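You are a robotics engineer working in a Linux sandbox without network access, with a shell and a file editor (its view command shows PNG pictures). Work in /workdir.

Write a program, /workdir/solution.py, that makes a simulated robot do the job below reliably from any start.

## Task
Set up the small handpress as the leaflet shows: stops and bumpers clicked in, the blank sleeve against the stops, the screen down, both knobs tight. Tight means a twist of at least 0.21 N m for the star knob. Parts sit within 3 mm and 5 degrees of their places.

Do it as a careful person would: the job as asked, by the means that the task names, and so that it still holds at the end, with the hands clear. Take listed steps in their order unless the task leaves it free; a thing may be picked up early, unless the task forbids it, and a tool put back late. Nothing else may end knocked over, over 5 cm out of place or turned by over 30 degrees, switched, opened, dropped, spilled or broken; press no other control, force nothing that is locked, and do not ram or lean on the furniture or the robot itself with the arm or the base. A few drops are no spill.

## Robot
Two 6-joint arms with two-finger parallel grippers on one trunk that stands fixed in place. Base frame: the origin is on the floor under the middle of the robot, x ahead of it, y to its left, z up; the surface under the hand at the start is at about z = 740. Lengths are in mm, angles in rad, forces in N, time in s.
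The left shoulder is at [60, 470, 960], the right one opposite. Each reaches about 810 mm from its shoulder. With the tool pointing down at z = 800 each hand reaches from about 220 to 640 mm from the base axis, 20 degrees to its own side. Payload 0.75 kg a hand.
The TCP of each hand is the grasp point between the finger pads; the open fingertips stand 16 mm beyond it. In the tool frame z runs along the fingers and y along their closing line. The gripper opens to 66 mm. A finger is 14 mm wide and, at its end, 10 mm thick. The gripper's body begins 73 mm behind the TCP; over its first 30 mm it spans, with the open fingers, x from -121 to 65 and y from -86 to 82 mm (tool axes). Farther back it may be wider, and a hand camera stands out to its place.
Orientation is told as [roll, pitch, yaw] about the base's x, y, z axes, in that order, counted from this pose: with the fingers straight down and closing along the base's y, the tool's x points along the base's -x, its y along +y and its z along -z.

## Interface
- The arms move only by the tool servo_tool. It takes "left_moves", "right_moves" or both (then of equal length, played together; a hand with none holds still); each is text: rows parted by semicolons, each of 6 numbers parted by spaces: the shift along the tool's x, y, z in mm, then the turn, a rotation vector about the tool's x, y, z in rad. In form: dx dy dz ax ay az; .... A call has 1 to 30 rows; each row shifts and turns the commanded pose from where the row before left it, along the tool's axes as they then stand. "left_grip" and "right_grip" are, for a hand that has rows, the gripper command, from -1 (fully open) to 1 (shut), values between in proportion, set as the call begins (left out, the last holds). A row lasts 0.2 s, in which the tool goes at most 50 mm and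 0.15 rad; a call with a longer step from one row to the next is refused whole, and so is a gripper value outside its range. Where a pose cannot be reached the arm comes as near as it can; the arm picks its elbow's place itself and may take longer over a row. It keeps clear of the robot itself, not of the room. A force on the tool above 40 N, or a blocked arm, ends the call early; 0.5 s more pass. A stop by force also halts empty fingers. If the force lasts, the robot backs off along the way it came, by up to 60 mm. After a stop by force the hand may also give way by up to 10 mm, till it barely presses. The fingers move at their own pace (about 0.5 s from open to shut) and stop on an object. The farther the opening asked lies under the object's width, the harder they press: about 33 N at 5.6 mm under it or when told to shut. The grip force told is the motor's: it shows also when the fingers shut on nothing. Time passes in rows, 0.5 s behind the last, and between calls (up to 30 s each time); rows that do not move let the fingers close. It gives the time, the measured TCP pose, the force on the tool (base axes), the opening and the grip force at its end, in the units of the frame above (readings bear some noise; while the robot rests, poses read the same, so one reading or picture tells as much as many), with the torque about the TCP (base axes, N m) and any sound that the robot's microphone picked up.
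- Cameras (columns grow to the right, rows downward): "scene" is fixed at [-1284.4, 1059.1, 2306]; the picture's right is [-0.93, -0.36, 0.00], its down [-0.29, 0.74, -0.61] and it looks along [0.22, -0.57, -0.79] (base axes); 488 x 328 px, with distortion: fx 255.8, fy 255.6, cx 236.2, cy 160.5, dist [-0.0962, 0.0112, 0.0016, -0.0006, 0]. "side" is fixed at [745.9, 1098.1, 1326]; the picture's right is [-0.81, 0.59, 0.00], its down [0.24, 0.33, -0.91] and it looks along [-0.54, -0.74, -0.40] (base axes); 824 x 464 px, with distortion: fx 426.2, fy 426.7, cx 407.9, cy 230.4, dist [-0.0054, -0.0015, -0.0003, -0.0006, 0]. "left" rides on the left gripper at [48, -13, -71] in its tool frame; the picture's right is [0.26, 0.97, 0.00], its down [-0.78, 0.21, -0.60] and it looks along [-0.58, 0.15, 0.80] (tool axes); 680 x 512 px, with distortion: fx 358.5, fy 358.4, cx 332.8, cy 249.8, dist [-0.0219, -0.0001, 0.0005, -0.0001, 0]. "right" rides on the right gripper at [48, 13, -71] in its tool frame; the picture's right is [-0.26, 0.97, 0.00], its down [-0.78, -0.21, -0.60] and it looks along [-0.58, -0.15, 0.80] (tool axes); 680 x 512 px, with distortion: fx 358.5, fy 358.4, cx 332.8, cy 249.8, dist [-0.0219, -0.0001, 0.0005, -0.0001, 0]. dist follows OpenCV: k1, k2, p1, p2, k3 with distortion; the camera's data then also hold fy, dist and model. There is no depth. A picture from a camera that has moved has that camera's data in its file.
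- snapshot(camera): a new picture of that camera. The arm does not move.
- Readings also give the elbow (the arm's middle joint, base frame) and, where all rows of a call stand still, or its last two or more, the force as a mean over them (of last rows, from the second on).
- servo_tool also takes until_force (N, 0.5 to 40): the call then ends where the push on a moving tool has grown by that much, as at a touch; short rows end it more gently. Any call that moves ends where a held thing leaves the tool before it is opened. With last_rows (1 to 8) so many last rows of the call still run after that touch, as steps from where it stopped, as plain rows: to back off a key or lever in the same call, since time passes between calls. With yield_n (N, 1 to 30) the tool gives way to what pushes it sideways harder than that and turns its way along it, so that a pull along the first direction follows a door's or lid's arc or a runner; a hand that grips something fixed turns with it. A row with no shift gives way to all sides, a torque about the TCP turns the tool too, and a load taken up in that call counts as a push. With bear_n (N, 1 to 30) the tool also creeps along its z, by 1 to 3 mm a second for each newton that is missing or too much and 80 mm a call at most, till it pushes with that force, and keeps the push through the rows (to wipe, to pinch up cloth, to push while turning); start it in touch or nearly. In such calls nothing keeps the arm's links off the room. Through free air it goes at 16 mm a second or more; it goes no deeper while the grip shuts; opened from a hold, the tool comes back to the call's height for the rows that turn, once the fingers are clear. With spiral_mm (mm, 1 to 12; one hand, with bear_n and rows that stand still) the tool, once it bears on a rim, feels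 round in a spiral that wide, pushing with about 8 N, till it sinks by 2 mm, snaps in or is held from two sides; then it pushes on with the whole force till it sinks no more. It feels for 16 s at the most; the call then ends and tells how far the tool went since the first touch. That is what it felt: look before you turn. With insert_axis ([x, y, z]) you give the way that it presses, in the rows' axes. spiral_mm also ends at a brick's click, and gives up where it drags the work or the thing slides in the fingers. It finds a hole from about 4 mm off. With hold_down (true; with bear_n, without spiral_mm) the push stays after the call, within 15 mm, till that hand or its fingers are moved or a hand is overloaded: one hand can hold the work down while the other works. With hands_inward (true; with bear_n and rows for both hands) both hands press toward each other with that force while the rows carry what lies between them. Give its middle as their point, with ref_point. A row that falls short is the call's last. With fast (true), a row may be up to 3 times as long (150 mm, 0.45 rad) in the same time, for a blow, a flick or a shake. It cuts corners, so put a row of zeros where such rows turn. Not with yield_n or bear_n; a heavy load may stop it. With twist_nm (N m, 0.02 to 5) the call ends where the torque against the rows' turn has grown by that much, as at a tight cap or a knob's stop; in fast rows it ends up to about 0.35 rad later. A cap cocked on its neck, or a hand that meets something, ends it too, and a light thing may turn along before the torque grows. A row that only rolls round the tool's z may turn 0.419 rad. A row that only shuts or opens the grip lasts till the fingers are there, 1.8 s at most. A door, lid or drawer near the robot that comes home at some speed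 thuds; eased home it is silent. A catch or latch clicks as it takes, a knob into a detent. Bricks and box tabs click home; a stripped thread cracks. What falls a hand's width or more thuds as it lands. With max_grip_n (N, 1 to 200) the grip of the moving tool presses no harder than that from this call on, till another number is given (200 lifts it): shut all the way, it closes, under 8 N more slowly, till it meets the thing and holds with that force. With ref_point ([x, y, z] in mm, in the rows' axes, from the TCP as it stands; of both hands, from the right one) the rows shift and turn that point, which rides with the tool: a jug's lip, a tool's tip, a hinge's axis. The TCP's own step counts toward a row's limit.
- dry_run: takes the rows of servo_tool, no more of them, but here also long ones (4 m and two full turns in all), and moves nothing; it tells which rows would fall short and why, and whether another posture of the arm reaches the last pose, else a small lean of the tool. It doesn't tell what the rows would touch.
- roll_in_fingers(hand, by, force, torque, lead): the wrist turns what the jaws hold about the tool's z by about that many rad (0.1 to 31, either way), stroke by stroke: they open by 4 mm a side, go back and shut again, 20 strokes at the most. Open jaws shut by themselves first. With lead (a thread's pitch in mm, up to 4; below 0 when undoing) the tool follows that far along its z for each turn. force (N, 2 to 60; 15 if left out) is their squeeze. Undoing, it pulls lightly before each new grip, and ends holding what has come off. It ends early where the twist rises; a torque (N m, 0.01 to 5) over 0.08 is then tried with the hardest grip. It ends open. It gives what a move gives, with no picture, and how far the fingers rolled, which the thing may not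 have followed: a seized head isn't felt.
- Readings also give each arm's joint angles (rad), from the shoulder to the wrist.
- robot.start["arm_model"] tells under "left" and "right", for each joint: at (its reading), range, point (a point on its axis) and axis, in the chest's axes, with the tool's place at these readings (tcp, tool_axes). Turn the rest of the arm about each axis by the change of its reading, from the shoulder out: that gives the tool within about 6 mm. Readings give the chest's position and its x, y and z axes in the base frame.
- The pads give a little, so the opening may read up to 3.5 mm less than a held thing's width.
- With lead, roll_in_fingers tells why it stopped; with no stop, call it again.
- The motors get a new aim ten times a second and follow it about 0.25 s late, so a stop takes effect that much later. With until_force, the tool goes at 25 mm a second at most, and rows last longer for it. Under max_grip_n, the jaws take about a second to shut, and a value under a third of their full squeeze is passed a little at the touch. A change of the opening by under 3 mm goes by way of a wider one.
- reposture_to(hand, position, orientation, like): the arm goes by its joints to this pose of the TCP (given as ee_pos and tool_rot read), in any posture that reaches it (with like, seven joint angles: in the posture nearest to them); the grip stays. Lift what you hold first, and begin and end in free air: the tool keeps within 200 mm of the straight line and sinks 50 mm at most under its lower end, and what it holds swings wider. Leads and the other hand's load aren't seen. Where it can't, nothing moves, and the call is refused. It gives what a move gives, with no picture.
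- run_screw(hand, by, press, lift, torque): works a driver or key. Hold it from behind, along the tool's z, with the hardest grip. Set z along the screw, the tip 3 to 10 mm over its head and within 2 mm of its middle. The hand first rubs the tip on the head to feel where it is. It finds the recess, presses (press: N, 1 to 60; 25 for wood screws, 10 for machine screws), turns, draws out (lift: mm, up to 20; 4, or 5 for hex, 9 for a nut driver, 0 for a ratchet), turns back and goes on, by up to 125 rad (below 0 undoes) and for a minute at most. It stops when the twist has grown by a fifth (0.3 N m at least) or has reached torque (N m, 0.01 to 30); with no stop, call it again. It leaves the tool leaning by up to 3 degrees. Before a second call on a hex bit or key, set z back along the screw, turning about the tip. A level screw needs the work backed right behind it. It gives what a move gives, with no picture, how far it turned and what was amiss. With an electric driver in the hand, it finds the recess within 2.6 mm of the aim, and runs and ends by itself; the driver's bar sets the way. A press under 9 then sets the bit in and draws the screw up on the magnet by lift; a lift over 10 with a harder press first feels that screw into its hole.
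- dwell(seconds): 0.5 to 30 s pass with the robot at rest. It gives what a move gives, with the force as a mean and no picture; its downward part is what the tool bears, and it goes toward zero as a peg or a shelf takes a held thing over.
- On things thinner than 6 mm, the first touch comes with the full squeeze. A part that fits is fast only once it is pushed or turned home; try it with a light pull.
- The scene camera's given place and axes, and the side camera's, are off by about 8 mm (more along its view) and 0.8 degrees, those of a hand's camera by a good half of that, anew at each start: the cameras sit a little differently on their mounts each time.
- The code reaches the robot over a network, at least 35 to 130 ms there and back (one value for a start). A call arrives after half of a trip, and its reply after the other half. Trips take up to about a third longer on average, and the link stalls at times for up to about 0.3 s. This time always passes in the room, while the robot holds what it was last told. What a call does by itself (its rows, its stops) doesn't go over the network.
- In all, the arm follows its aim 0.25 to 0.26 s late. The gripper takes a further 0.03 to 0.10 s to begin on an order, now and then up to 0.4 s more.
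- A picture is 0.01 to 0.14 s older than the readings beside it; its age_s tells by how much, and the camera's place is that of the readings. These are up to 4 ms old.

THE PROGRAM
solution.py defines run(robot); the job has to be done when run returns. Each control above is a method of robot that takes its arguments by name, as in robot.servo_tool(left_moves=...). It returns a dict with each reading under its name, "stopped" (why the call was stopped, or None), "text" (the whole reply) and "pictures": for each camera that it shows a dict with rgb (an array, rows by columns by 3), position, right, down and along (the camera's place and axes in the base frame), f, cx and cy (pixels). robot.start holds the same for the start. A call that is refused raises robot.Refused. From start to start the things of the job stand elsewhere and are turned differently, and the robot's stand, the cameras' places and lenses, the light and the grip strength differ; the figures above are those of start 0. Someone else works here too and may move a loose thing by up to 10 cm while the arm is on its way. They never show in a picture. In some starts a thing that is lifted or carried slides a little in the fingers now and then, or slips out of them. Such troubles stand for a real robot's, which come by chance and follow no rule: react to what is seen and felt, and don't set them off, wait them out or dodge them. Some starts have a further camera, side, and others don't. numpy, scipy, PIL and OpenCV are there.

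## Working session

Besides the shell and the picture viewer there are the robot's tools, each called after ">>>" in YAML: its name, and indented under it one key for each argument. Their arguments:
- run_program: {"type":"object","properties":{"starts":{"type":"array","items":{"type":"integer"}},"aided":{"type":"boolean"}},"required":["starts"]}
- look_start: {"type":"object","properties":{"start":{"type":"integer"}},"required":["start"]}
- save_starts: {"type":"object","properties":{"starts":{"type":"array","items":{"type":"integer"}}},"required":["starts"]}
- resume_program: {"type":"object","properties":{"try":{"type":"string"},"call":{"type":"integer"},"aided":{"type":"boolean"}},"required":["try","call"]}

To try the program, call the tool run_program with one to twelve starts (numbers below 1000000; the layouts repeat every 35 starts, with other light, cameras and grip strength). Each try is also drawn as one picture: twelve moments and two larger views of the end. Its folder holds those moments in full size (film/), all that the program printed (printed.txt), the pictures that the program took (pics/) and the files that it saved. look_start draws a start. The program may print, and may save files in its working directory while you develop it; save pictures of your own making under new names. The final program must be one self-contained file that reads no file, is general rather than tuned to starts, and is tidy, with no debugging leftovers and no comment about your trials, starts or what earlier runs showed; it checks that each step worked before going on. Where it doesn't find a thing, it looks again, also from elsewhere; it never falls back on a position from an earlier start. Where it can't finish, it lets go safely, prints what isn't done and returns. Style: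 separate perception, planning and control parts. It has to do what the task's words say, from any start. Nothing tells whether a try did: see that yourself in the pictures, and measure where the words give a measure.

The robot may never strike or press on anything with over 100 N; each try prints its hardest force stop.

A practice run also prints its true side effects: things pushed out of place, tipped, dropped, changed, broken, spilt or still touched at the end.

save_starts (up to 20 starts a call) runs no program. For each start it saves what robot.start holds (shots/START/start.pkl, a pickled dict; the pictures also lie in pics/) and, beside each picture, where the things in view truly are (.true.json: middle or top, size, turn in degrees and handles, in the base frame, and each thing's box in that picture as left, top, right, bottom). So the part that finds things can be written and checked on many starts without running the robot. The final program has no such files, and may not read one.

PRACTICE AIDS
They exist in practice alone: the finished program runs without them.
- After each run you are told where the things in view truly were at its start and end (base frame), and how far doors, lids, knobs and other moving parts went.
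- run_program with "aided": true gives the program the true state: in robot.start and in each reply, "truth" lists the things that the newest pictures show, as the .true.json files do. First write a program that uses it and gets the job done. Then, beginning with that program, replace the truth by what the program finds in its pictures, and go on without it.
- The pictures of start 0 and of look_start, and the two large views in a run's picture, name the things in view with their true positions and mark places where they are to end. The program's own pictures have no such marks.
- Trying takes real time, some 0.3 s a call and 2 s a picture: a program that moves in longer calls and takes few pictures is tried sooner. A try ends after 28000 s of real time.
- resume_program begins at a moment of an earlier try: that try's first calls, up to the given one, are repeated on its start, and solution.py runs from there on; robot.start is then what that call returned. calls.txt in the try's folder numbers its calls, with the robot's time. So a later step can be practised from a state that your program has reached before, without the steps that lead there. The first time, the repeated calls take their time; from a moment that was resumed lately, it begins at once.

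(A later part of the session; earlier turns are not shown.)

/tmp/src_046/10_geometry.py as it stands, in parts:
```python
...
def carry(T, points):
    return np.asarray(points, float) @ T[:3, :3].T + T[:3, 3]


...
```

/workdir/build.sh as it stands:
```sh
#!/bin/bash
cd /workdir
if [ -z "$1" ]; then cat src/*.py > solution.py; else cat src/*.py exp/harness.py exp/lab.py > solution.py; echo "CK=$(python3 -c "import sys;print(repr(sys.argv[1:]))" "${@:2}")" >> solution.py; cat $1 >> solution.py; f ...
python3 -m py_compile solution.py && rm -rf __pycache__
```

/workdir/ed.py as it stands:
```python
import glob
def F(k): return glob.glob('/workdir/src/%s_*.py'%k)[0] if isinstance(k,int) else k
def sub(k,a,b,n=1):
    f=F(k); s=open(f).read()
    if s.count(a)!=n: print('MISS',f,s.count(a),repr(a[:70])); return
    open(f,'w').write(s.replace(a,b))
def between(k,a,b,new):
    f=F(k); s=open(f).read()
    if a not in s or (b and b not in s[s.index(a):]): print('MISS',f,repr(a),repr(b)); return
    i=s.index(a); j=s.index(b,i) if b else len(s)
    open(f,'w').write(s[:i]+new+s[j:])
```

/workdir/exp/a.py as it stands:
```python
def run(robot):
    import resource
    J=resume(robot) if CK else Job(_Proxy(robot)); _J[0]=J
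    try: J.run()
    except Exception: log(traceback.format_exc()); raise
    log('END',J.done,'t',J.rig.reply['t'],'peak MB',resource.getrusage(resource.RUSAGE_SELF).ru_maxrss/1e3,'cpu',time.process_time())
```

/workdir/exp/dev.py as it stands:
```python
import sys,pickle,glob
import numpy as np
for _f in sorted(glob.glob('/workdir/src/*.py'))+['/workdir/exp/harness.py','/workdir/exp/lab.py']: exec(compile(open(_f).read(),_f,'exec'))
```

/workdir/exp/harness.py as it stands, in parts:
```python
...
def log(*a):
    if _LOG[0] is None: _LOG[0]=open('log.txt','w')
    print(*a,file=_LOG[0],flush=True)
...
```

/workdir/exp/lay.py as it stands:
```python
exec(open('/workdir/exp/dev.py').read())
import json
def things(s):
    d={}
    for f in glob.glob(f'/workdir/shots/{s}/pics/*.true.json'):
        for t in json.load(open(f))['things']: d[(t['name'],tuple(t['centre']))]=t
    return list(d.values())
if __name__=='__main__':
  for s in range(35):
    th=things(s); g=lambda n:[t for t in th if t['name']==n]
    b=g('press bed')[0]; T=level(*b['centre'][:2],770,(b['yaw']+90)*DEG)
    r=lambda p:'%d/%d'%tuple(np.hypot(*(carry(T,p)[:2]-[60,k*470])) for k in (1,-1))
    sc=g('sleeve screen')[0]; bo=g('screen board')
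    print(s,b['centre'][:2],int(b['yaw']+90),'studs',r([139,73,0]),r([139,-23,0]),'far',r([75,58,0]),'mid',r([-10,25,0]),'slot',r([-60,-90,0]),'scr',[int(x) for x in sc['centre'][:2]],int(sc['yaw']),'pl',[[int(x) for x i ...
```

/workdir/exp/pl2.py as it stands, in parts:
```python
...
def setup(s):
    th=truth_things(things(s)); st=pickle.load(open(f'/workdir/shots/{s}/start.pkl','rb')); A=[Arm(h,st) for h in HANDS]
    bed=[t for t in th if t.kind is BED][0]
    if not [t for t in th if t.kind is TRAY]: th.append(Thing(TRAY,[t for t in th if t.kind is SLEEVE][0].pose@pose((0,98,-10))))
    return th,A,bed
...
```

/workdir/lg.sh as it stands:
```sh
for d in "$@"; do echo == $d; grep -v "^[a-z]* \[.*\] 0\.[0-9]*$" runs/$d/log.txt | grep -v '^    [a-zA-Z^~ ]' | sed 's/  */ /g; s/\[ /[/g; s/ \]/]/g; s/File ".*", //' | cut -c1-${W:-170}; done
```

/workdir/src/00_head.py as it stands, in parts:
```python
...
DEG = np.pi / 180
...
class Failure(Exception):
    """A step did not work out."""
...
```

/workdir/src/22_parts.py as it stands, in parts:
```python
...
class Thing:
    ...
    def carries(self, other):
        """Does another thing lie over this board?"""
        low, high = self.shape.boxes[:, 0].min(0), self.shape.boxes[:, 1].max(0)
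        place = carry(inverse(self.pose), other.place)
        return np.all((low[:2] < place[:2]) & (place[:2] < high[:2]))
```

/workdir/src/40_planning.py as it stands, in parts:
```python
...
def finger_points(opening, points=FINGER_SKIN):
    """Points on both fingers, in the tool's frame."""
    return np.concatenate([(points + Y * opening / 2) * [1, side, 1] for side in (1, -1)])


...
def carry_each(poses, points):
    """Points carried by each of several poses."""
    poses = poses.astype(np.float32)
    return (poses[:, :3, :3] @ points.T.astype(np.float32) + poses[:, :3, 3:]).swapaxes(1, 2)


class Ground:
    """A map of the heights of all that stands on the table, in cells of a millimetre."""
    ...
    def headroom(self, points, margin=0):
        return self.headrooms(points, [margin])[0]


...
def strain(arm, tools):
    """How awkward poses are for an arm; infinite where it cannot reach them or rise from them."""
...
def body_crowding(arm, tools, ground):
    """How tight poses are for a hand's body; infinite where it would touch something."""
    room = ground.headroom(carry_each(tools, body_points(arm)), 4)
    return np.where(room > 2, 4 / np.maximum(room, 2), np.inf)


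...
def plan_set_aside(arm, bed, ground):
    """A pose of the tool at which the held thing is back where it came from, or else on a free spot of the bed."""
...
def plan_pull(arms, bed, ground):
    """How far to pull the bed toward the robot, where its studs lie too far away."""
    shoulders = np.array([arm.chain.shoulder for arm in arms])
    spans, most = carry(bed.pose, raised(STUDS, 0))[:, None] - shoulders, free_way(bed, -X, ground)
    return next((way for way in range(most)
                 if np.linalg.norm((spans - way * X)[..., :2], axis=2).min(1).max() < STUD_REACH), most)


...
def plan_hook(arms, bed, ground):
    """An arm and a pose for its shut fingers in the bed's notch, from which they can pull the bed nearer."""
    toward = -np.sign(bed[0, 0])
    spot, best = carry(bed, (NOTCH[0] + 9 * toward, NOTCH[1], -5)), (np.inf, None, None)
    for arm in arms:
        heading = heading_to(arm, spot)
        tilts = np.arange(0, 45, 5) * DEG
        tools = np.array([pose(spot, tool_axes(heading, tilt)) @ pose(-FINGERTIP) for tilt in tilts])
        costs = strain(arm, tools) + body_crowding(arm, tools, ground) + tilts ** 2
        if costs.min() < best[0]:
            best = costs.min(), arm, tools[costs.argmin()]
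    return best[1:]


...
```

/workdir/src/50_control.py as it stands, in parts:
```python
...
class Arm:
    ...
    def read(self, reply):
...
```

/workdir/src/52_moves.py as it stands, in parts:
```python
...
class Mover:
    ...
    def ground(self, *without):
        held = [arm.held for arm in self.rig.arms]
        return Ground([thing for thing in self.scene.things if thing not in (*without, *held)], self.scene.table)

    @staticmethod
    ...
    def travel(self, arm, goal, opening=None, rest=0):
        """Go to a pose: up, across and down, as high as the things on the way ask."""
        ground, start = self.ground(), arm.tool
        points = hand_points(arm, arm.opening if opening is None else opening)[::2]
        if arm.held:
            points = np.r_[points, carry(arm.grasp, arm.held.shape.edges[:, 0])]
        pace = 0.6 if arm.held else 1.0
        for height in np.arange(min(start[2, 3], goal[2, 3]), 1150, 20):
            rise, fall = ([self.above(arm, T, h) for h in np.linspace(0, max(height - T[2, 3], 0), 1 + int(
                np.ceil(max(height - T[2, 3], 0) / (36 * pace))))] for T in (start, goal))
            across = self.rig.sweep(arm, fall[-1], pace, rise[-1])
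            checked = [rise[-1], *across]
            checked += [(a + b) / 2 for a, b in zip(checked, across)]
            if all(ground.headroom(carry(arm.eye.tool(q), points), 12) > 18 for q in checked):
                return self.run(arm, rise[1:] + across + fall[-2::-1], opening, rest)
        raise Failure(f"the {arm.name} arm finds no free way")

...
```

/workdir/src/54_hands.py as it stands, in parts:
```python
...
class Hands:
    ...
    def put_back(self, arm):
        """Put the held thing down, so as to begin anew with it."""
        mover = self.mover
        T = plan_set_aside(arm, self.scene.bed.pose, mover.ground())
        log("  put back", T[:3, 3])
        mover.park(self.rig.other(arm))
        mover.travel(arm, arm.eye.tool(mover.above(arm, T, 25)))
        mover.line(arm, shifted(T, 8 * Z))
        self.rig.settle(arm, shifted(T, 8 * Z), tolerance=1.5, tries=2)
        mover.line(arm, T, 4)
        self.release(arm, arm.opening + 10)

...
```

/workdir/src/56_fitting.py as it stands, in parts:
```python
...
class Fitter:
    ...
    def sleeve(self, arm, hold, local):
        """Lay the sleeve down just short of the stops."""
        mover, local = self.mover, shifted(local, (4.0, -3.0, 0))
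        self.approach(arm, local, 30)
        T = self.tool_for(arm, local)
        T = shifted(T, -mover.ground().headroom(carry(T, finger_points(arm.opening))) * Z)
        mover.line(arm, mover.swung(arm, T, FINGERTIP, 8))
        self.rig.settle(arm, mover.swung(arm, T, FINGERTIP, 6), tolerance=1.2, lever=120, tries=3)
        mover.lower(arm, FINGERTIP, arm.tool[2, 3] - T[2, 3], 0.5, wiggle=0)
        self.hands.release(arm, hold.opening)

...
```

```bash
cd /workdir; python3 - <<'E'
from ed import *
sub(52,'''        held = [arm.held for arm in self.rig.arms]
        return Ground([thing for thing in self.scene.things if thing not in (*without, *held)], self.scene.table)
''','''        return Ground([thing for thing in self.scene.things if thing not in without], self.scene.table)
''')
sub(52,'ground, start = self.ground(), arm.tool','ground, start = self.ground(arm.held), arm.tool')
sub(54,'plan_set_aside(arm, self.scene.bed.pose, mover.ground())','plan_set_aside(arm, self.scene.bed.pose, mover.ground(arm.held))')
sub(56,'-mover.ground().headroom(carry(T, finger_points(arm.opening)))','-mover.ground(arm.held).headroom(carry(T, finger_points(arm.opening)))')
sub(40,'''        costs = strain(arm, tools) + body_crowding(arm, tools, ground) + tilts ** 2
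''','''        costs = strain(arm, tools) + body_crowding(arm, tools, ground) + tilts ** 2
        costs[ground.headroom(carry_each(tools, finger_points(0))) < -1] = np.inf
''')
E
grep -n "ground(" src/5*.py src/60*.py | cut -c1-170
cat > exp/m.py <<'E'
import sys,resource; A_=sys.argv[1:]; sys.argv=sys.argv[:1]
exec(open('/workdir/exp/pl2.py').read())
for s in (0,12,18,21,29):
    th,A,bed=setup(s); arm,T=plan_hook(A,bed.pose,Ground(th,740.)); print(s,arm and arm.name,arm and np.arccos(-T[2,2])/DEG,plan_pull(A,bed,Ground([t for t in th if not bed.carries(t)],740.)))
E
python3 exp/m.py; cat exp/f4.py | head -30; /usr/bin/time -v python3 exp/f4.py 046_7 2>&1 | grep -i "046_7\|Maximum res"
```

```text
src/52_moves.py:20:    def ground(self, *without):
src/52_moves.py:57:        ground, start = self.ground(arm.held), arm.tool
src/52_moves.py:81:        ground, points = self.ground(), hand_points(arm, opening)[::2]
src/53_scout.py:63:        T = plan_view(arm, spot, distance, elevation * DEG, swing * DEG, self.mover.ground(), self.rig.other(arm).tool)
src/54_hands.py:31:        low = mover.ground(thing).headroom(carry(T, finger_points(hold.opening)))
src/54_hands.py:64:        T = plan_set_aside(arm, self.scene.bed.pose, mover.ground(arm.held))
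src/54_hands.py:172:        arm, T, shift = plan_push(self.rig.arms, thing, mover.ground(thing))
src/54_hands.py:187:        arm, T = plan_touch(self.rig.arms, spot, mover.ground())
src/56_fitting.py:154:        T = shifted(T, -mover.ground(arm.held).headroom(carry(T, finger_points(arm.opening))) * Z)
src/56_fitting.py:262:        hold = Access(rig.arms, grasps_for(KNOB), seats, mover.ground(thing)).for_turning(2.4).cheapest()
src/60_job.py:29:            way = plan_pull(self.rig.arms, bed, mover.ground(*filter(bed.carries, self.scene.things)))
src/60_job.py:30:            arm, T = plan_hook(self.rig.arms, bed.pose, mover.ground())
src/60_job.py:51:        hold = Access(self.rig.arms, grasps_for(TRAY), [tray.pose], self.mover.ground(tray)).cheapest()
src/60_job.py:76:        legs = [plan_leg(self.rig.arms, thing, self.scene.bed.pose, seat, self.mover.ground(thing), detour)
0 right 10.00000000000005 30
12 right 19.999999999999993 0
18 left 29.99999999999999 0
21 right 19.999999999999993 17
29 left 10.000000000000012 41
exec(open('/workdir/exp/dev.py').read())
L=[]; log=lambda *a:L.append(' '.join(map(str,a)))
for n in sys.argv[1:]:
    views,truth=undump('/workdir/runs/%s/survey.pkl'%n.replace('_','_start')); t0=time.process_time(); L.clear()
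    eyes=list(dict.fromkeys(v.eye for v in views))
    for e in eyes: e.told_mount=getattr(e,'told_mount',e.mount)
    S=Scene(); sc=Scout(types.SimpleNamespace(arms=[types.SimpleNamespace(eye=e) for e in eyes]),None,S); sc.calibrate(views); miss=S.take_stock(Relief(views,*WORKSPACE))
    if not truth:
        exec(open('/workdir/exp/lay.py').read().split('\n',1)[1].split('if __name')[0]); truth=things(int(n.split('_')[1])%35)
    th=truth_things(truth); W=S.bed.pose@inverse([t for t in th if t.kind is BED][0].pose); out=[]
    for t in S.things:
        c=[W@o.pose for o in th if o.kind is t.kind]
        if not c: continue
        T=min(c,key=lambda T:gap(T,t.pose)); ok=gap(t.pose,T)<3.5 and (t.kind.alike(T,t.pose) or not t.kind.fold) and abs(tilt_of(T)-tilt_of(t.pose))<.1
        if not ok: out.append('%s!(%s d%.0f t%.0f/%.0f)'%(t.kind.name,t.place.round(),gap(t.pose,T),tilt_of(t.pose)/DEG,tilt_of(T)/DEG))
    import re; [print(l) for l in L if "search jaw" in l and (miss or out)]
    print(n,[k.name for k in miss],*out,'|',*[l.split()[1][:3]+' '+' '.join(x[2:] for x in re.findall(r'-?0\.\d\d(?= \[)',l)) for l in L if 'search' in l],'%.0fs'%(time.process_time()-t0),flush=True)
```

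```bash
cd /workdir; ./build.sh exp/a.py
```

```text
(no output)
```

>>> run_program:
  starts: [35,36,42,51,58,64]

```text
start 35: the program ran to its end; ended at 735 s after 421 calls; force stops 0; side effects: none; picture: runs/048_start35/film.png
truly, at the start (base frame, mm): press bed middle [435.0, 9.0, 761.0], turned -90.0 degrees; glass platen middle [479.0, 224.0, 762.0], turned -88.0 degrees; blank sleeve middle [462.0, -418.0, 759.0], turned 0.0 degrees; sleeve screen middle [475.0, 363.0, 768.0], turned -88.0 degrees; clamp jaw middle [288.0, -357.0, 748.0], turned 59.0 degrees; clamp jaw middle [279.0, -223.0, 750.0], turned 21.0 degrees; small squeegee middle [587.0, -306.0, 787.0], turned -90.0 degrees; register stop middle [339.0, -254.0, 754.0], turned -103.0 degrees; register stop middle [389.0, -232.0, 754.0], turned 74.0 degrees; register stop middle [332.0, -151.0, 746.0], turned 35.0 degrees; screen bumper middle [481.0, -216.0, 761.0], turned -90.0 degrees; screen bumper middle [565.0, -163.0, 747.0], turned -65.0 degrees; star knob middle [401.0, -277.0, 759.0], turned -93.0 degrees; star knob middle [356.0, -325.0, 759.0], turned 7.0 degrees; fittings board middle [462.0, -321.0, 754.0], turned -90.0 degrees; screen hinge middle [577.0, 35.0, 775.0], turned to -0.0 degrees (shut 0.0, open 65.0)
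truly, at the end (base frame, mm): press bed middle [408.0, 7.0, 761.0], turned -90.0 degrees; glass platen middle [398.0, 33.0, 765.0], turned -90.0 degrees; blank sleeve middle [462.0, -418.0, 759.0], turned 0.0 degrees; sleeve screen middle [475.0, 363.0, 768.0], turned -88.0 degrees; clamp jaw middle [288.0, -357.0, 748.0], turned 59.0 degrees; clamp jaw middle [279.0, -223.0, 750.0], turned 21.0 degrees; small squeegee middle [587.0, -306.0, 787.0], turned -90.0 degrees; register stop middle [313.0, 66.0, 768.0], turned -146.0 degrees; register stop middle [261.0, 32.0, 769.0], turned -61.0 degrees; screen bumper middle [481.0, -216.0, 761.0], turned -90.0 degrees; star knob middle [401.0, -277.0, 759.0], turned -93.0 degrees; star knob middle [356.0, -325.0, 759.0], turned 7.0 degrees; fittings board middle [462.0, -321.0, 754.0], turned -90.0 degrees; green t-shirt middle [498.0, 638.0, 766.0]; screen board middle [476.0, 321.0, 749.0], turned -88.0 degrees
truly, parts that move: screen hinge turns from 0 (shut) to 65 (open) degrees: -0 at the start, -0 to -0 on the way, -0 at the end
Stopped: no hand can press there. Not fitted: stop, bumper, bumper, sleeve, screen, jaw, jaw, knob, knob, squeegee

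start 36: the program ran to its end; ended at 726 s after 455 calls; force stops 0; side effects: none; picture: runs/048_start36/film.png
truly, at the start (base frame, mm): press bed middle [472.0, -50.0, 761.0], turned -90.0 degrees; glass platen middle [461.0, 158.0, 762.0], turned -94.0 degrees; blank sleeve middle [475.0, -467.0, 759.0], turned -1.0 degrees; sleeve screen middle [468.0, 363.0, 768.0], turned 86.0 degrees; clamp jaw middle [540.0, -375.0, 752.0], turned 178.0 degrees; clamp jaw middle [506.0, -544.0, 744.0], turned -5.0 degrees; small squeegee middle [601.0, -357.0, 787.0], turned -91.0 degrees; register stop middle [360.0, -308.0, 754.0], turned -96.0 degrees; register stop middle [437.0, -306.0, 754.0], turned -152.0 degrees; register stop middle [412.0, -207.0, 746.0], turned 36.0 degrees; screen bumper middle [497.0, -265.0, 761.0], turned -91.0 degrees; screen bumper middle [520.0, -224.0, 747.0], turned 47.0 degrees; star knob middle [415.0, -339.0, 759.0], turned 147.0 degrees; star knob middle [391.0, -392.0, 759.0], turned -91.0 degrees; fittings board middle [476.0, -370.0, 754.0], turned -91.0 degrees; screen board middle [467.0, 255.0, 749.0], turned -94.0 degrees
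truly, at the end (base frame, mm): press bed middle [431.0, -47.0, 761.0], turned -91.0 degrees; glass platen middle [422.0, -22.0, 765.0], turned 89.0 degrees; blank sleeve middle [475.0, -467.0, 759.0], turned -1.0 degrees; sleeve screen middle [468.0, 363.0, 768.0], turned 86.0 degrees; clamp jaw middle [540.0, -375.0, 752.0], turned 178.0 degrees; clamp jaw middle [506.0, -544.0, 744.0], turned -5.0 degrees; small squeegee middle [601.0, -357.0, 787.0], turned -91.0 degrees; register stop middle [285.0, -21.0, 768.0], turned 47.0 degrees; register stop middle [337.0, 12.0, 768.0], turned 75.0 degrees; register stop middle [507.0, 10.0, 768.0], turned -25.0 degrees; screen bumper middle [497.0, -265.0, 761.0], turned -91.0 degrees; screen bumper middle [278.0, 43.0, 770.0], turned -15.0 degrees; star knob middle [415.0, -339.0, 759.0], turned 147.0 degrees; star knob middle [391.0, -392.0, 759.0], turned -91.0 degrees; green t-shirt middle [498.0, 587.0, 766.0]; fittings board middle [476.0, -370.0, 754.0], turned -91.0 degrees
truly, parts that move: screen hinge turns from 0 (shut) to 65 (open) degrees: -0 at the start, -0 to -0 on the way, -0 at the end
Stopped: no hand can press there. Not fitted: bumper, bumper, sleeve, screen, jaw, jaw, knob, knob, squeegee

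start 42: the program ran to its end; ended at 1070 s after 626 calls; force stops 0; side effects: none; picture: runs/048_start42/film.png
truly, at the start (base frame, mm): press bed middle [472.0, -50.0, 761.0], turned -90.0 degrees; glass platen middle [477.0, 167.0, 762.0], turned -93.0 degrees; blank sleeve middle [477.0, -465.0, 759.0], turned 2.0 degrees; sleeve screen middle [485.0, 306.0, 768.0], turned -93.0 degrees; clamp jaw middle [672.0, -341.0, 744.0], turned 21.0 degrees; clamp jaw middle [290.0, -401.0, 749.0], turned -9.0 degrees; small squeegee middle [599.0, -350.0, 787.0], turned -88.0 degrees; register stop middle [370.0, -280.0, 755.0], turned 15.0 degrees; register stop middle [442.0, -264.0, 760.0], turned -88.0 degrees; screen bumper middle [584.0, -242.0, 755.0], turned -30.0 degrees; star knob middle [352.0, -328.0, 759.0], turned -178.0 degrees; star knob middle [421.0, -373.0, 759.0], turned -21.0 degrees; screen board middle [483.0, 264.0, 749.0], turned -93.0 degrees; fittings board middle [475.0, -368.0, 754.0], turned -88.0 degrees; screen hinge middle [614.0, -25.0, 775.0], turned to -0.0 degrees (shut 0.0, open 65.0)
truly, at the end (base frame, mm): press bed middle [433.0, -50.0, 761.0], turned -90.0 degrees; glass platen middle [423.0, -30.0, 790.0], turned -1.0 degrees; blank sleeve middle [477.0, -465.0, 759.0], turned 2.0 degrees; sleeve screen middle [485.0, 306.0, 768.0], turned -93.0 degrees; clamp jaw middle [672.0, -341.0, 744.0], turned 21.0 degrees; clamp jaw middle [290.0, -401.0, 749.0], turned -9.0 degrees; small squeegee middle [599.0, -350.0, 787.0], turned -88.0 degrees; register stop middle [370.0, -280.0, 755.0], turned 15.0 degrees; register stop middle [442.0, -264.0, 760.0], turned -88.0 degrees; star knob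 middle [352.0, -328.0, 759.0], turned -178.0 degrees; star knob middle [421.0, -373.0, 759.0], turned -21.0 degrees; green t-shirt middle [498.0, 587.0, 766.0]; fittings board middle [475.0, -368.0, 754.0], turned -88.0 degrees; screen board middle [483.0, 264.0, 749.0], turned -93.0 degrees
truly, parts that move: screen hinge turns from 0 (shut) to 65 (open) degrees: -0 at the start, -0 to -0 on the way, -0 at the end
Stopped: the platen is not to be found. Not fitted: platen, stop, stop, stop, bumper, bumper, sleeve, screen, jaw, jaw, knob, knob, squeegee

start 51: the program ran to its end; ended at 1976 s after 1095 calls; force stops 0; side effects: none; picture: runs/048_start51/film.png
truly, at the start (base frame, mm): press bed middle [472.0, 0.0, 761.0], turned -90.0 degrees; glass platen middle [444.0, 203.0, 762.0], turned -98.0 degrees; blank sleeve middle [462.0, -407.0, 759.0], turned 0.0 degrees; sleeve screen middle [496.0, 388.0, 768.0], turned 93.0 degrees; clamp jaw middle [334.0, -338.0, 752.0], turned -18.0 degrees; clamp jaw middle [669.0, -312.0, 744.0], turned -68.0 degrees; small squeegee middle [587.0, -295.0, 787.0], turned -90.0 degrees; register stop middle [331.0, -171.0, 746.0], turned 45.0 degrees; register stop middle [382.0, -205.0, 760.0], turned -90.0 degrees; register stop middle [467.0, -166.0, 746.0], turned 100.0 degrees; screen bumper middle [511.0, -160.0, 747.0], turned -103.0 degrees; screen bumper middle [581.0, -194.0, 755.0], turned -147.0 degrees; star knob middle [402.0, -262.0, 759.0], turned -165.0 degrees; star knob middle [394.0, -316.0, 759.0], turned 16.0 degrees; fittings board middle [462.0, -310.0, 754.0], turned -90.0 degrees; screen board middle [458.0, 299.0, 749.0], turned -98.0 degrees
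truly, at the end (base frame, mm): press bed middle [429.0, 9.0, 761.0], turned -90.0 degrees; glass platen middle [419.0, 34.0, 765.0], turned -90.0 degrees; blank sleeve middle [418.0, 34.0, 771.0], turned -180.0 degrees; sleeve screen middle [424.0, 34.0, 786.0], turned -90.0 degrees; clamp jaw middle [570.0, 82.0, 796.0], turned -88.0 degrees; clamp jaw middle [571.0, -14.0, 796.0], turned -90.0 degrees; small squeegee middle [371.0, -81.0, 800.0], turned -180.0 degrees; star knob middle [568.0, 82.0, 816.0], turned -105.0 degrees; star knob middle [568.0, -14.0, 816.0], turned 87.0 degrees; fittings board middle [424.0, -309.0, 754.0], turned -90.0 degrees; screen board middle [458.0, 299.0, 749.0], turned -98.0 degrees; green t-shirt middle [498.0, 637.0, 766.0]
truly, parts that move: screen hinge turns from 0 (shut) to 65 (open) degrees: -0 at the start, -0 to -0 on the way, 0 at the end
The press is set up.

start 58: the program ran to its end; ended at 614 s after 392 calls; force stops 0; side effects: none; picture: runs/048_start58/film.png
truly, at the start (base frame, mm): press bed middle [472.0, 100.0, 761.0], turned -90.0 degrees; glass platen middle [440.0, 330.0, 762.0], turned -94.0 degrees; blank sleeve middle [479.0, -310.0, 759.0], turned 1.0 degrees; sleeve screen middle [449.0, 469.0, 768.0], turned -94.0 degrees; clamp jaw middle [339.0, -237.0, 752.0], turned 107.0 degrees; clamp jaw middle [679.0, -207.0, 744.0], turned 124.0 degrees; small squeegee middle [603.0, -197.0, 787.0], turned -89.0 degrees; register stop middle [320.0, -112.0, 754.0], turned -170.0 degrees; register stop middle [358.0, -51.0, 746.0], turned -3.0 degrees; register stop middle [443.0, -124.0, 754.0], turned -139.0 degrees; screen bumper middle [580.0, -90.0, 755.0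], turned -136.0 degrees; star knob middle [393.0, -169.0, 759.0], turned -89.0 degrees; star knob middle [394.0, -237.0, 759.0], turned -89.0 degrees; fittings board middle [478.0, -213.0, 754.0], turned -89.0 degrees; screen hinge middle [614.0, 125.0, 775.0], turned to -0.0 degrees (shut 0.0, open 65.0)
truly, at the end (base frame, mm): press bed middle [472.0, 100.0, 761.0], turned -90.0 degrees; glass platen middle [461.0, 126.0, 765.0], turned -90.0 degrees; blank sleeve middle [479.0, -310.0, 759.0], turned 1.0 degrees; sleeve screen middle [449.0, 469.0, 768.0], turned -94.0 degrees; clamp jaw middle [339.0, -237.0, 752.0], turned 107.0 degrees; clamp jaw middle [679.0, -207.0, 744.0], turned 124.0 degrees; small squeegee middle [603.0, -197.0, 787.0], turned -89.0 degrees; register stop middle [325.0, 125.0, 768.0], turned 115.0 degrees; register stop middle [547.0, 159.0, 768.0], turned 28.0 degrees; register stop middle [377.0, 159.0, 768.0], turned 36.0 degrees; screen bumper middle [318.0, 189.0, 770.0], turned 138.0 degrees; screen bumper middle [580.0, -90.0, 755.0], turned -136.0 degrees; star knob middle [393.0, -169.0, 759.0], turned -89.0 degrees; star knob middle [394.0, -237.0, 759.0], turned -89.0 degrees; screen board middle [446.0, 427.0, 749.0], turned -94.0 degrees; green t-shirt middle [498.0, 737.0, 766.0]
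truly, parts that move: screen hinge turns from 0 (shut) to 65 (open) degrees: -0 at the start, -0 to -0 on the way, -0 at the end
Stopped: no hand can press there. Not fitted: bumper, bumper, sleeve, screen, jaw, jaw, knob, knob, squeegee

start 64: the program ran to its end; ended at 882 s after 583 calls; force stops 0; side effects: none; picture: runs/048_start64/film.png
truly, at the start (base frame, mm): press bed middle [472.0, 50.0, 761.0], turned -90.0 degrees; glass platen middle [482.0, 289.0, 762.0], turned -88.0 degrees; blank sleeve middle [469.0, -392.0, 759.0], turned 2.0 degrees; sleeve screen middle [478.0, 428.0, 768.0], turned -88.0 degrees; clamp jaw middle [286.0, -250.0, 749.0], turned -54.0 degrees; clamp jaw middle [638.0, -152.0, 748.0], turned -52.0 degrees; small squeegee middle [590.0, -276.0, 787.0], turned -88.0 degrees; register stop middle [325.0, -109.0, 746.0], turned -70.0 degrees; register stop middle [382.0, -193.0, 760.0], turned -88.0 degrees; register stop middle [503.0, -126.0, 746.0], turned -132.0 degrees; screen bumper middle [481.0, -190.0, 761.0], turned -88.0 degrees; screen bumper middle [574.0, -111.0, 747.0], turned -18.0 degrees; star knob middle [407.0, -238.0, 759.0], turned 69.0 degrees; star knob middle [358.0, -310.0, 759.0], turned -152.0 degrees; fittings board middle [465.0, -295.0, 754.0], turned -88.0 degrees; screen hinge middle [614.0, 75.0, 775.0], turned to -0.0 degrees (shut 0.0, open 65.0)
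truly, at the end (base frame, mm): press bed middle [471.0, 51.0, 761.0], turned -90.0 degrees; glass platen middle [461.0, 76.0, 765.0], turned -90.0 degrees; blank sleeve middle [469.0, -392.0, 759.0], turned 2.0 degrees; sleeve screen middle [478.0, 428.0, 768.0], turned -88.0 degrees; clamp jaw middle [286.0, -250.0, 749.0], turned -54.0 degrees; clamp jaw middle [638.0, -152.0, 748.0], turned -52.0 degrees; small squeegee middle [590.0, -276.0, 787.0], turned -88.0 degrees; register stop middle [546.0, 110.0, 768.0], turned -56.0 degrees; register stop middle [325.0, 76.0, 768.0], turned -17.0 degrees; register stop middle [376.0, 110.0, 768.0], turned -58.0 degrees; screen bumper middle [481.0, -190.0, 761.0], turned -88.0 degrees; screen bumper middle [317.0, 140.0, 770.0], turned -18.0 degrees; star knob middle [407.0, -238.0, 759.0], turned 69.0 degrees; star knob middle [358.0, -310.0, 759.0], turned -152.0 degrees; screen board middle [479.0, 386.0, 749.0], turned -88.0 degrees; fittings board middle [465.0, -295.0, 754.0], turned -88.0 degrees
truly, parts that move: screen hinge turns from 0 (shut) to 65 (open) degrees: -0 at the start, -0 to -0 on the way, -0 at the end
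Stopped: no hand can press there. Not fitted: bumper, bumper, sleeve, screen, jaw, jaw, knob, knob, squeegee
```

```bash
cd /workdir; cat > sb.sh <<'E'
# setbacks, pushes and step times of runs
for d in runs/$1_start*; do echo "== $d: $(grep '^END' $d/log.txt | cut -c1-60)"; awk '/^CHECKPOINT/{s=$2} /SETBACK|put back|  push|^tray|^pulled|Error/{print s, $0}' $d/log.txt | sed 's/  */ /g; s/Failure(//; s/\[ /[/g; s/ \]/]/g' | awk '{k=$1 $2 $3 $4 $5 $6; if(k!=p) print; else n++; p=k} END{if(n) print "  (+" n " repeats)"}' | cut -c1-${W:-150}; done
E
bash sb.sh 048; W=140 bash lg.sh 048_start42 | grep -v "^ drag\|^ search" | head -60
```

```text
== runs/048_start35: END 3 t 734.5 peak MB 494.848 cpu 182.000379185
s0 pulled 28 [-28.7 -1.99 -1.46] [-26.93 -1.69 0.32]
s1 SETBACK 'the stop is not where it was') t 138 92 
s3 SETBACK 'the stop does not go in') t 374 241 
s3 SETBACK 'no hand can press there') t 452 283 
  (+9 repeats)
== runs/048_start36: END 4 t 726.5 peak MB 545.176 cpu 191.699628609
s0 pulled 41 [-42.53 1.08 -1.02] [-41.15 1.62 0.7]
s0 SETBACK 'the platen is not where it was') t 94 59 
s0 SETBACK 'the platen slipped from the fingers') t 143 94 
s4 SETBACK 'no hand can press there') t 500 332 
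  (+10 repeats)
== runs/048_start42: END 0 t 1069.7 peak MB 529.432 cpu 483.00646861
s0 pulled 41 [-42.61 2.09 0.69] [-38.63 -2.85 -0.6]
s0 SETBACK 'the platen slipped from the fingers') t 121 82 
s0 SETBACK 'the platen is not to be found') t 187 132 
  (+10 repeats)
== runs/048_start51: END 13 t 1975.4 peak MB 452.408 cpu 246.046329815
s0 pulled 41 [0. 0. 0.] [1.08 0.3 -0.28]
s0 pulled 42 [-44.75 4.38 -0.38] [-40.84 4.86 -0.77]
s1 SETBACK 'the stop is not where it was') t 160 104 
s4 SETBACK 'the bumper is not where it was') t 368 232 
s4 SETBACK 'no hand can press there') t 456 281 
s5 SETBACK 'no hand can press there') t 538 334 
s8 SETBACK 'the jaw does not go in') t 862 526 
s8 put back [342.48 -33.71 814.55]
s9 tray [-41. 0. 0.] [-40.13 0.37 0.23] [-38.99 0.05 0.11]
  (+4 repeats)
== runs/048_start58: END 4 t 613.5 peak MB 542.188 cpu 180.269268669
s0 SETBACK 'the platen slipped from the fingers') t 84 50 
s4 SETBACK 'no hand can press there') t 425 272 
  (+10 repeats)
== runs/048_start64: END 4 t 881.8 peak MB 454.084 cpu 203.958669451
s0 pulled 41 [0. 0. 0.] [-0.52 -0.4 0.58]
s0 pulled 40 [0. 0. 0.] [-0.5 -0.44 0.34]
s1 pulled 39 [0. 0. 0.] [-1.07 0.45 0.27]
s1 SETBACK 'the stop does not go in') t 288 193 
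s2 pulled 39 [0. 0. 0.] [-0.99 0.46 0.51]
s2 pulled 40 [0. 0. 0.] [-0.93 0.54 0.45]
s3 pulled 39 [0. 0. 0.] [-1.04 0.46 0.6]
s4 pulled 39 [0. 0. 0.] [-1.01 0.53 0.41]
s4 pulled 40 [0. 0. 0.] [-1.05 0.47 0.43]
s4 SETBACK 'no hand can press there') t 698 468 
  (+17 repeats)
== 048_start42
cal 887 0.18 [469.17 -48.08 770.93] 0.24778506491258126
CHECKPOINT s0 32 29.3
 bed [0.16 -0.84 -0.82 -0.11 -0.17 -0.02] 0.80
 hook [2.4 1.57 -2.13]
 recognise bed 0.79 [-0.19 -2.01 0.21 -0.3 -0.06 -0.09]
 bed [0.02 -0. 0.02 -0.35 -0.16 0.01] 0.78
pulled 41 [-42.61 2.09 0.69] [-38.63 -2.85 -0.6]
leg platen [473.6 169.12 758.42] 1.0 t 85
 reach platen left tilt 20 66.0 [2.43 0.55 -0.22 -0.07 0.1 0.24] 0.66 0.73
 inhand [-0.08 -0.19 -0. -0.02 -0.58 0.23] 0.76 open 49.7
leg platen [472.55 170.85 777.94] 0.7 held t 102
 inhand [1.1 0.83 5.27 0.2 -0.52 -0.2] 0.45 open 49.6
 bed [-0.09 1.39 0.58 0.39 -0.04 0.2] 0.74
 lead (2, 8, 6, 4, 4.5) [7.79 -3.73 15.87 -8.4 -2.13 -0.11] [-0.9 1.8 -1.1]
 lead (2, 8, -2, 4, 4.5) [-11.17 -6.35 6.74 -7.91 -0.92 -0.02] [4.7 -8.1 -4.8]
 lead (0, 8, -1, 4, 4) [-11.74 -8.22 7.47 -8.3 0.74 -0.04] [-4.9 7.9 -0.6]
 lead (0, 8, -1, -2, 4) [-5.29 0.71 5.57 -7.57 0.67 -0.07] [6.6 -11.4 -3.7]
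SETBACK Failure('the platen slipped from the fingers') t 121 82 
 recognise bed 0.78 [-0.44 0.23 -0.51 -0.39 -0.04 -0.43]
 bed [0.02 0. 0.02 -0.35 -0.18 0.01] 0.78
 bed [-0.11 0.09 -0.23 0.02 -0.04 0.02] 0.82
 recognise platen 0.39 [-4.13 -1.35 -6.71 0.01 2.73 -0.13]
SETBACK Failure('the platen is not to be found') t 187 132 
 recognise bed 0.83 [0.23 -0.09 0.13 -0.13 -0.07 -0.]
 bed [0.02 0.01 -0.01 -0.32 -0.2 0.01] 0.82
 bed [-0.18 -0.12 0.09 -0.06 0.01 0.04] 0.78
 recognise platen 0.37 [-5.59 0.04 -9.4 -0.89 0.68 -0.17]
SETBACK Failure('the platen is not to be found') t 274 181 
 recognise bed 0.80 [0.11 0.24 0.15 -0.15 -0.08 -0.06]
 bed [0.01 -0. -0. -0.37 -0.18 0.] 0.79
 bed [-0.13 0.04 -0.41 0.05 -0.01 0.01] 0.80
 recognise platen 0.39 [-4.2 -0.91 -6.91 0.01 2.68 -0.13]
SETBACK Failure('the platen is not to be found') t 364 230 
 recognise bed 0.82 [0.12 -0.22 0.32 -0.18 -0.1 -0.01]
 bed [0.01 0.01 0.01 -0.37 -0.21 0.01] 0.81
 bed [0.04 0.2 0.28 0.03 0.02 0.08] 0.73
 recognise platen 0.39 [-4.46 -1.3 -5.86 0.41 2.72 -0.1]
SETBACK Failure('the platen is not to be found') t 452 279 
 recognise bed 0.78 [-0.13 -0.17 -0.12 -0.2 -0.06 -0.08]
 bed [0.01 0. 0.02 -0.39 -0.18 0.01] 0.76
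 bed [0.04 0.04 -0.39 0.04 -0. 0.01] 0.79
 recognise platen 0.40 [-3.83 -1.36 -6.29 0.58 2.83 -0.08]
SETBACK Failure('the platen is not to be found') t 541 328 
 recognise bed 0.84 [-0.07 -0.09 0.14 -0.11 -0.1 -0.03]
 bed [0.02 -0. -0.01 -0.32 -0.21 0.01] 0.82
 bed [-0.08 0.19 0.04 -0.01 -0.04 0.04] 0.78
 recognise platen 0.39 [-4.78 -1.1 -6.62 -0.14 2.63 -0.18]
SETBACK Failure('the platen is not to be found') t 622 377 
 recognise bed 0.82 [0.01 -0.24 -0.06 -0.14 -0.09 -0.03]
 bed [0.02 0.01 0.03 -0.33 -0.25 0.01] 0.81
 bed [0.08 0.1 0.05 -0.04 0.05 0.01] 0.79
 recognise platen 0.41 [-6.33 -1.65 -5.56 -0.38 2.4 -0.26]
SETBACK Failure('the platen is not to be found') t 706 426 
 recognise bed 0.80 [-0.13 0.29 -0.11 -0.14 -0.08 -0.05]
 bed [0.01 0. 0.05 -0.34 -0.2 0.01] 0.78
 bed [-0.01 -0.17 0.01 -0.02 0.02 0.04] 0.79
 recognise platen 0.40 [-3.72 -1.11 -6.72 0.21 2.76 -0.1]
SETBACK Failure('the platen is not to be found') t 790 475 
 recognise bed 0.85 [0.1 -0.08 -0.15 -0.09 -0.14 -0.04]
```

```bash
cd /workdir; for d in runs/048_*; do echo $d $(stat -c %y $d/s0.pkl $d/log.txt | cut -c12-19) $(ls $d/pics/*.png | wc -l); done; ls -l --time-style=+%T runs/048_start51/s*.pkl | awk '{print $6,$7}' | sort | xargs; for s in 36 58 35 64 51; do W=140 bash lg.sh 048_start$s | grep -v "^ drag\|^ search" | sed -n '1,/CHECKPOINT s1/p' | grep -v "^ bed\|recognise bed"; done
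```

```text
runs/048_start35 17:46:31 18:01:05 108
runs/048_start36 17:46:15 18:01:14 122
runs/048_start42 17:45:41 18:13:09 328
runs/048_start51 17:46:16 18:36:21 191
runs/048_start58 17:46:15 17:58:34 108
runs/048_start64 17:46:24 18:04:34 142
17:46:16 runs/048_start51/s0.pkl 17:48:41 runs/048_start51/s1.pkl 17:50:56 runs/048_start51/s2.pkl 17:52:10 runs/048_start51/s3.pkl 17:53:21 runs/048_start51/s4.pkl 17:55:51 runs/048_start51/s5.pkl 17:58:50 runs/048_start51/s6.pkl 18:00:05 runs/048_start51/s7.pkl 18:01:45 runs/048_start51/s8.pkl 18:08:53 runs/048_start51/s9.pkl 18:12:21 runs/048_start51/s10.pkl 18:22:16 runs/048_start51/s11.pkl 18:34:44 runs/048_start51/s12.pkl
== 048_start36
cal 880 0.18 [473.08 -47.59 768.96] 0.5994833928422644
CHECKPOINT s0 32 29.6
 hook [-0.35 0.13 -1.68]
pulled 41 [-42.53 1.08 -1.02] [-41.15 1.62 0.7]
leg platen [460.03 160.11 756.85] 1.0 t 85
 reach platen left tilt 20 66.0 [1.53 0.27 -0.21 -0.06 0.1 0.19] 0.61 0.30
SETBACK Failure('the platen is not where it was') t 94 59 
 recognise platen 0.77 [-0.2 0.18 -0.54 0.01 -0.04 0.07]
 miss platen [38.52 181.13 -4.64 -0.11 -0.07 -3.23]
leg platen [459.84 160.29 756.31] 1.0 t 116
 reach platen left tilt 20 66.0 [4.67 0.01 -0.17 -0.07 0.03 0.03] 0.64 0.71
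 inhand [0.31 0.21 0.1 -0.02 -0.59 -0.05] 0.71 open 49.5
leg platen [460.33 163.52 776.46] 0.6 held t 125
 inhand [-0.56 -0.07 -0.24 0.22 -0.33 0.] 0.74 open 49.5
 lead (2, 8, 6, 4, 4.5) [6.41 -3.8 17.89 -8.54 -2. 0.27] [0.9 0.2 0.]
 lead (2, 8, -2, 4, 4.5) [-9.17 -5.29 8.48 -8.08 -0.81 0.68] [5.1 -8. -3.]
 lead (0, 8, -1, 4, 4) [-10.26 -6.88 8.71 -8.17 0.98 0.09] [-4.2 7.6 0.9]
 lead (0, 8, -1, -2, 4) [-8.34 -0.15 7.27 -7.83 0.59 -0.09] [4.4 -11.4 -2.7]
SETBACK Failure('the platen slipped from the fingers') t 143 94 
 recognise platen 0.39 [0.9 -4.22 -3.29 -0. -0.01 0.33]
 miss platen [-9.12 33.01 8.41 -0.13 -0.08 -1.62]
leg platen [412.27 13.16 769.2] 0.8 t 172
 reach platen right tilt 15 66.0 [1.69 -0.28 -0.17 0.08 0.05 0.07] 0.83 0.81
 inhand [-0.51 -0.12 -0.28 -0.02 -0.09 -0.06] 0.80 open 49.5
leg platen [412.79 10.92 787.64] 0.4 held t 190
 inhand [0.22 -0.02 0.11 0.05 0.07 -0.01] 0.79 open 49.5
 lead (2, 8, 6, 4, 4.5) [5.68 4.11 15.65 8.08 -1.99 -0.03] [-0.1 -0.1 -1.4]
 lead (2, 8, -2, 4, 4.5) [1.7 1.3 12.07 8.61 -1.87 -1.43] [11.4 8.8 -4.9]
 lead (0, 8, -1, 4, 4) [1.32 2.77 9.4 8.29 0.16 -0.76] [0.1 -4.4 -0.6]
 lead (0, 8, -1, -2, 4) [1.07 -0.89 7.39 7.93 0.07 0.1] [10. 13.8 -6.7]
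 lead (0, 0, -1, -1, 2) [0.93 -1.42 6.49 0.03 -0.09 -0.05] [-3.7 -3.8 2.3]
 lead (0, 0, 0, 0, 0) [0.68 -0.98 0.51 -0.07 0.2 0.05] [-0.2 -2.7 0.6]
 platen left -0.7006574107081178 [0.75 -0.69 -0.7 0.01 0.59 -0.07]
 recognise platen 0.81 [-1.28 0.14 0.1 -0.56 -0.38 0.03]
 miss platen [0.06 -0.06 -0.49 -0.5 0.01 -0.1]
 proud [-1.15 0.17]
CHECKPOINT s1 145 215.2
== 048_start58
cal 726 0.20 [467.52 105.52 770.04] 0.36800034877627863
CHECKPOINT s0 36 34.9
leg platen [433.76 335.37 757.36] 0.5 t 35
 reach platen left tilt 0 66.0 [0.86 -0.4 -0.26 -0.07 0.13 0.09] 0.70 0.72
 inhand [0.25 -0.1 0.18 0.12 -0.36 0.36] 0.77 open 49.4
leg platen [433.01 336.63 782.48] 0.3 held t 80
SETBACK Failure('the platen slipped from the fingers') t 84 50 
 recognise platen 0.35 [-2.15 1.17 -5.34 -0. 0.03 0.32]
 miss platen [-5.2 -0.01 4.05 -0. 2.01 0.14]
leg platen [452.52 129.72 765.62] 0.5 t 110
 reach platen left tilt 0 66.0 [0.32 0.13 -0.18 -0.03 0.08 0.09] 0.69 0.70
 inhand [-0.05 -0.14 0.01 0.04 -0.13 0.24] 0.83 open 49.6
leg platen [451.39 129.59 787.12] 3.0 held staged t 132
 inhand [-0.03 -0. 0.01 0.03 0.05 -0.02] 0.78 open 49.6
 set [0.16 -0.14 3.5 -0.34 -0.41 -0.17]
leg platen [409.42 14.51 782.53] 0.6 t 143
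 reach platen left tilt 5 66.0 [-0.45 0.11 -0.19 -0.05 0.18 0.12] 0.74 0.60
 inhand [0.9 -0.14 0.55 0.33 -0.47 -0.01] 0.73 open 49.7
leg platen [405.86 17.34 804.76] 0.3 held t 154
 inhand [-0.13 -0.04 -0.04 0.14 0.01 0.07] 0.75 open 49.7
 lead (2, 8, 6, 4, 4.5) [4.25 -2.83 13.57 -7.86 -1.98 -0.08] [-0.5 -0.5 -0.7]
 lead (2, 8, -2, 4, 4.5) [-0.41 -1.44 13.48 -8. -1.9 0.57] [11.1 -6. -5.9]
 lead (0, 8, -1, 4, 4) [-0.55 -0.88 9.56 -8.12 -0.02 0.73] [-0.6 0.5 2.8]
 lead (0, 8, -1, -2, 4) [-0.72 0.47 9.75 -7.98 -0.42 -0.13] [11.4 -11.7 -6.3]
 lead (0, 0, -1, -1, 2) [-0.38 0.97 5.39 -0.51 -0.45 -0.21] [0.6 -1.4 1.7]
 lead (0, 0, 0, 0, 0) [-0.69 0.68 0.8 -0.11 -0.42 -0.18] [-0.7 0. 1.2]
 platen left -0.4723297024901285 [-0.55 0.79 -0.47 -0.37 -0.32 -0.11]
 recognise platen 0.88 [0.58 -0.2 -0.37 0.37 0.3 0.08]
 miss platen [0.07 0.3 -1.01 0.08 -0.03 0.01]
 proud [-0.83 -1.2]
CHECKPOINT s1 121 182.6
== 048_start35
cal 795 0.19 [432.91 8.98 769.52] 0.020041415213478058
CHECKPOINT s0 32 30.0
 hook [-0.33 -1.15 -1.46]
pulled 28 [-28.7 -1.99 -1.46] [-26.93 -1.69 0.32]
leg platen [478.51 223.76 757.15] 0.5 t 86
 reach platen left tilt 5 66.0 [0.85 -0.26 -0.23 -0.08 0.13 0.1] 0.61 0.68
 inhand [-0.13 0.38 -0.08 0.18 -0.35 0.28] 0.76 open 49.6
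leg platen [475.7 228.44 779.46] 0.3 held t 103
 inhand [-0.11 -0.02 -0.02 0.04 0.03 -0.03] 0.78 open 49.6
 lead (2, 8, 6, 4, 4.5) [8.19 -1.71 15.83 -8.33 -2.17 0.13] [-1.2 1.2 -2.2]
 lead (2, 8, -2, 4, 4.5) [0.48 -1.21 12.08 -7.97 -1.49 0.64] [9.1 -7.7 -3.7]
 lead (0, 8, -1, 4, 4) [0.29 -0.16 10.97 -8.04 0.29 0.68] [-2. 6.1 0.3]
 lead (0, 8, -1, -2, 4) [0.34 0.34 10.35 -8.22 -0.34 -0.13] [9. -12.2 -4.7]
 lead (0, 0, -1, -1, 2) [0.29 0.89 7.73 -0.22 -0.27 0.32] [-1.6 1.8 0.2]
 lead (0, 0, 0, 0, 0) [0.29 0.87 0.68 0.07 0.25 -0.23] [-3.3 4.6 -0.6]
 platen left 0.22552262484305174 [0.21 0.8 0.23 -0.12 0.45 -0.24]
 recognise platen 0.86 [-0.44 -0.05 -0.54 -0. -0.08 0.09]
 miss platen [0.1 0.33 -0.5 -0.11 0.34 -0.08]
 proud [-1.17 0.17]
CHECKPOINT s1 88 132.0
== 048_start64
cal 815 0.18 [473.73 49.4 768.45] -0.19935040672520032
CHECKPOINT s0 33 32.5
 hook [1.88 -0.94 3.92]
pulled 41 [0. 0. 0.] [-0.52 -0.4 0.58]
 hook [0.98 -0.02 3.85]
pulled 40 [0. 0. 0.] [-0.5 -0.44 0.34]
 hook [0.93 -0.87 4.06]
pulled 40 [0. 0. 0.] [-0.5 -0.36 0.41]
leg platen [484.57 288.56 755.99] 0.6 t 113
 reach platen left tilt 5 66.0 [-0.32 -0.93 -0.12 -0.04 0.15 0.01] 0.65 0.52
 inhand [-0.05 0.08 -0. 0.24 -0.11 0.27] 0.72 open 49.9
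leg platen [483.41 287.31 780.87] 0.4 held t 129
 inhand [0. 0. 0.04 0.28 0.09 -0.1] 0.72 open 49.9
 lead (2, 8, 6, 4, 4.5) [4.76 -2.6 12.08 -7.95 -1.69 0.23] [0.1 -0.8 -1.3]
 lead (2, 8, -2, 4, 4.5) [-0.81 -0.28 9.43 -7.98 -1.73 0.99] [11. -6.8 -5.7]
 lead (0, 8, -1, 4, 4) [-1.22 -0.99 7.41 -7.72 0.37 0.37] [-0.7 3.6 -0.9]
 lead (0, 8, -1, -2, 4) [-1.84 0.95 7.09 -8.04 -0.36 -0.15] [12.3 -13.4 -5.6]
 lead (0, 0, -1, -1, 2) [-2.21 1.61 2.91 0.07 -0.04 -0.27] [-3.8 2.3 0.1]
 lead (0, 0, 0, 0, 0) [-1.83 1.09 0.1 0.28 0.34 -0.12] [-4.2 4.1 3.2]
 platen left 0.08324253695104744 [-1.66 1.1 0.08 0.21 0.34 -0.24]
 recognise platen 0.90 [1.56 0.29 -1.26 -0.22 -0.37 0.27]
 miss platen [0.34 -0.23 -1.14 0.15 -0.08 0.09]
 proud [-1.46 -0.82]
CHECKPOINT s1 105 159.1
== 048_start51
cal 842 0.18 [484.42 2.65 770.02] 0.07525120441018429
CHECKPOINT s0 32 30.6
 hook [1.57 0.63 2.13]
pulled 41 [0. 0. 0.] [1.08 0.3 -0.28]
 hook [0.12 0.11 1.38]
pulled 42 [-44.75 4.38 -0.38] [-40.84 4.86 -0.77]
leg platen [456.57 205.13 757.47] 0.6 t 103
 reach platen left tilt 10 66.0 [1.52 -1.08 -0.2 -0.07 0.13 0.03] 0.73 0.68
 inhand [0.22 0.26 0.08 0.08 -0.8 0.09] 0.72 open 49.7
leg platen [455.29 205.77 780.72] 0.4 held t 121
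 inhand [-0.11 0.04 -0.05 0.14 0.12 -0.14] 0.72 open 49.7
 lead (2, 8, 6, 4, 4.5) [7.76 -3.19 14.8 -8.06 -2.19 0.03] [-0.5 -0.2 -0.1]
 lead (2, 8, -2, 4, 4.5) [0.81 -0.91 9.47 -8.14 -1.4 0.67] [9.9 -8.3 -5.5]
 lead (0, 8, -1, 4, 4) [0.78 -1.14 7.85 -8.2 0.33 0.61] [0. 3.4 -0.4]
 lead (0, 8, -1, -2, 4) [0.45 0.63 7.4 -8.25 -0.27 -0.15] [11.1 -14.9 -5.8]
 lead (0, 0, -1, -1, 2) [0.19 1.37 4.24 0.09 -0.11 -0.17] [-1.5 2.2 1.6]
 lead (0, 0, 0, 0, 0) [0.28 1.14 -0.17 0.18 0.27 -0.16] [-4.1 5.7 1.]
 platen left -0.24950180577945957 [0.35 1.08 -0.25 0.08 0.54 -0.17]
 recognise platen 0.84 [-0.67 -0.06 -0.8 -0.1 -0.6 0.13]
 miss platen [0.21 -0.02 -1.12 0.11 -0.1 -0.01]
 proud [-1. -1.23]
CHECKPOINT s1 99 149.9
```

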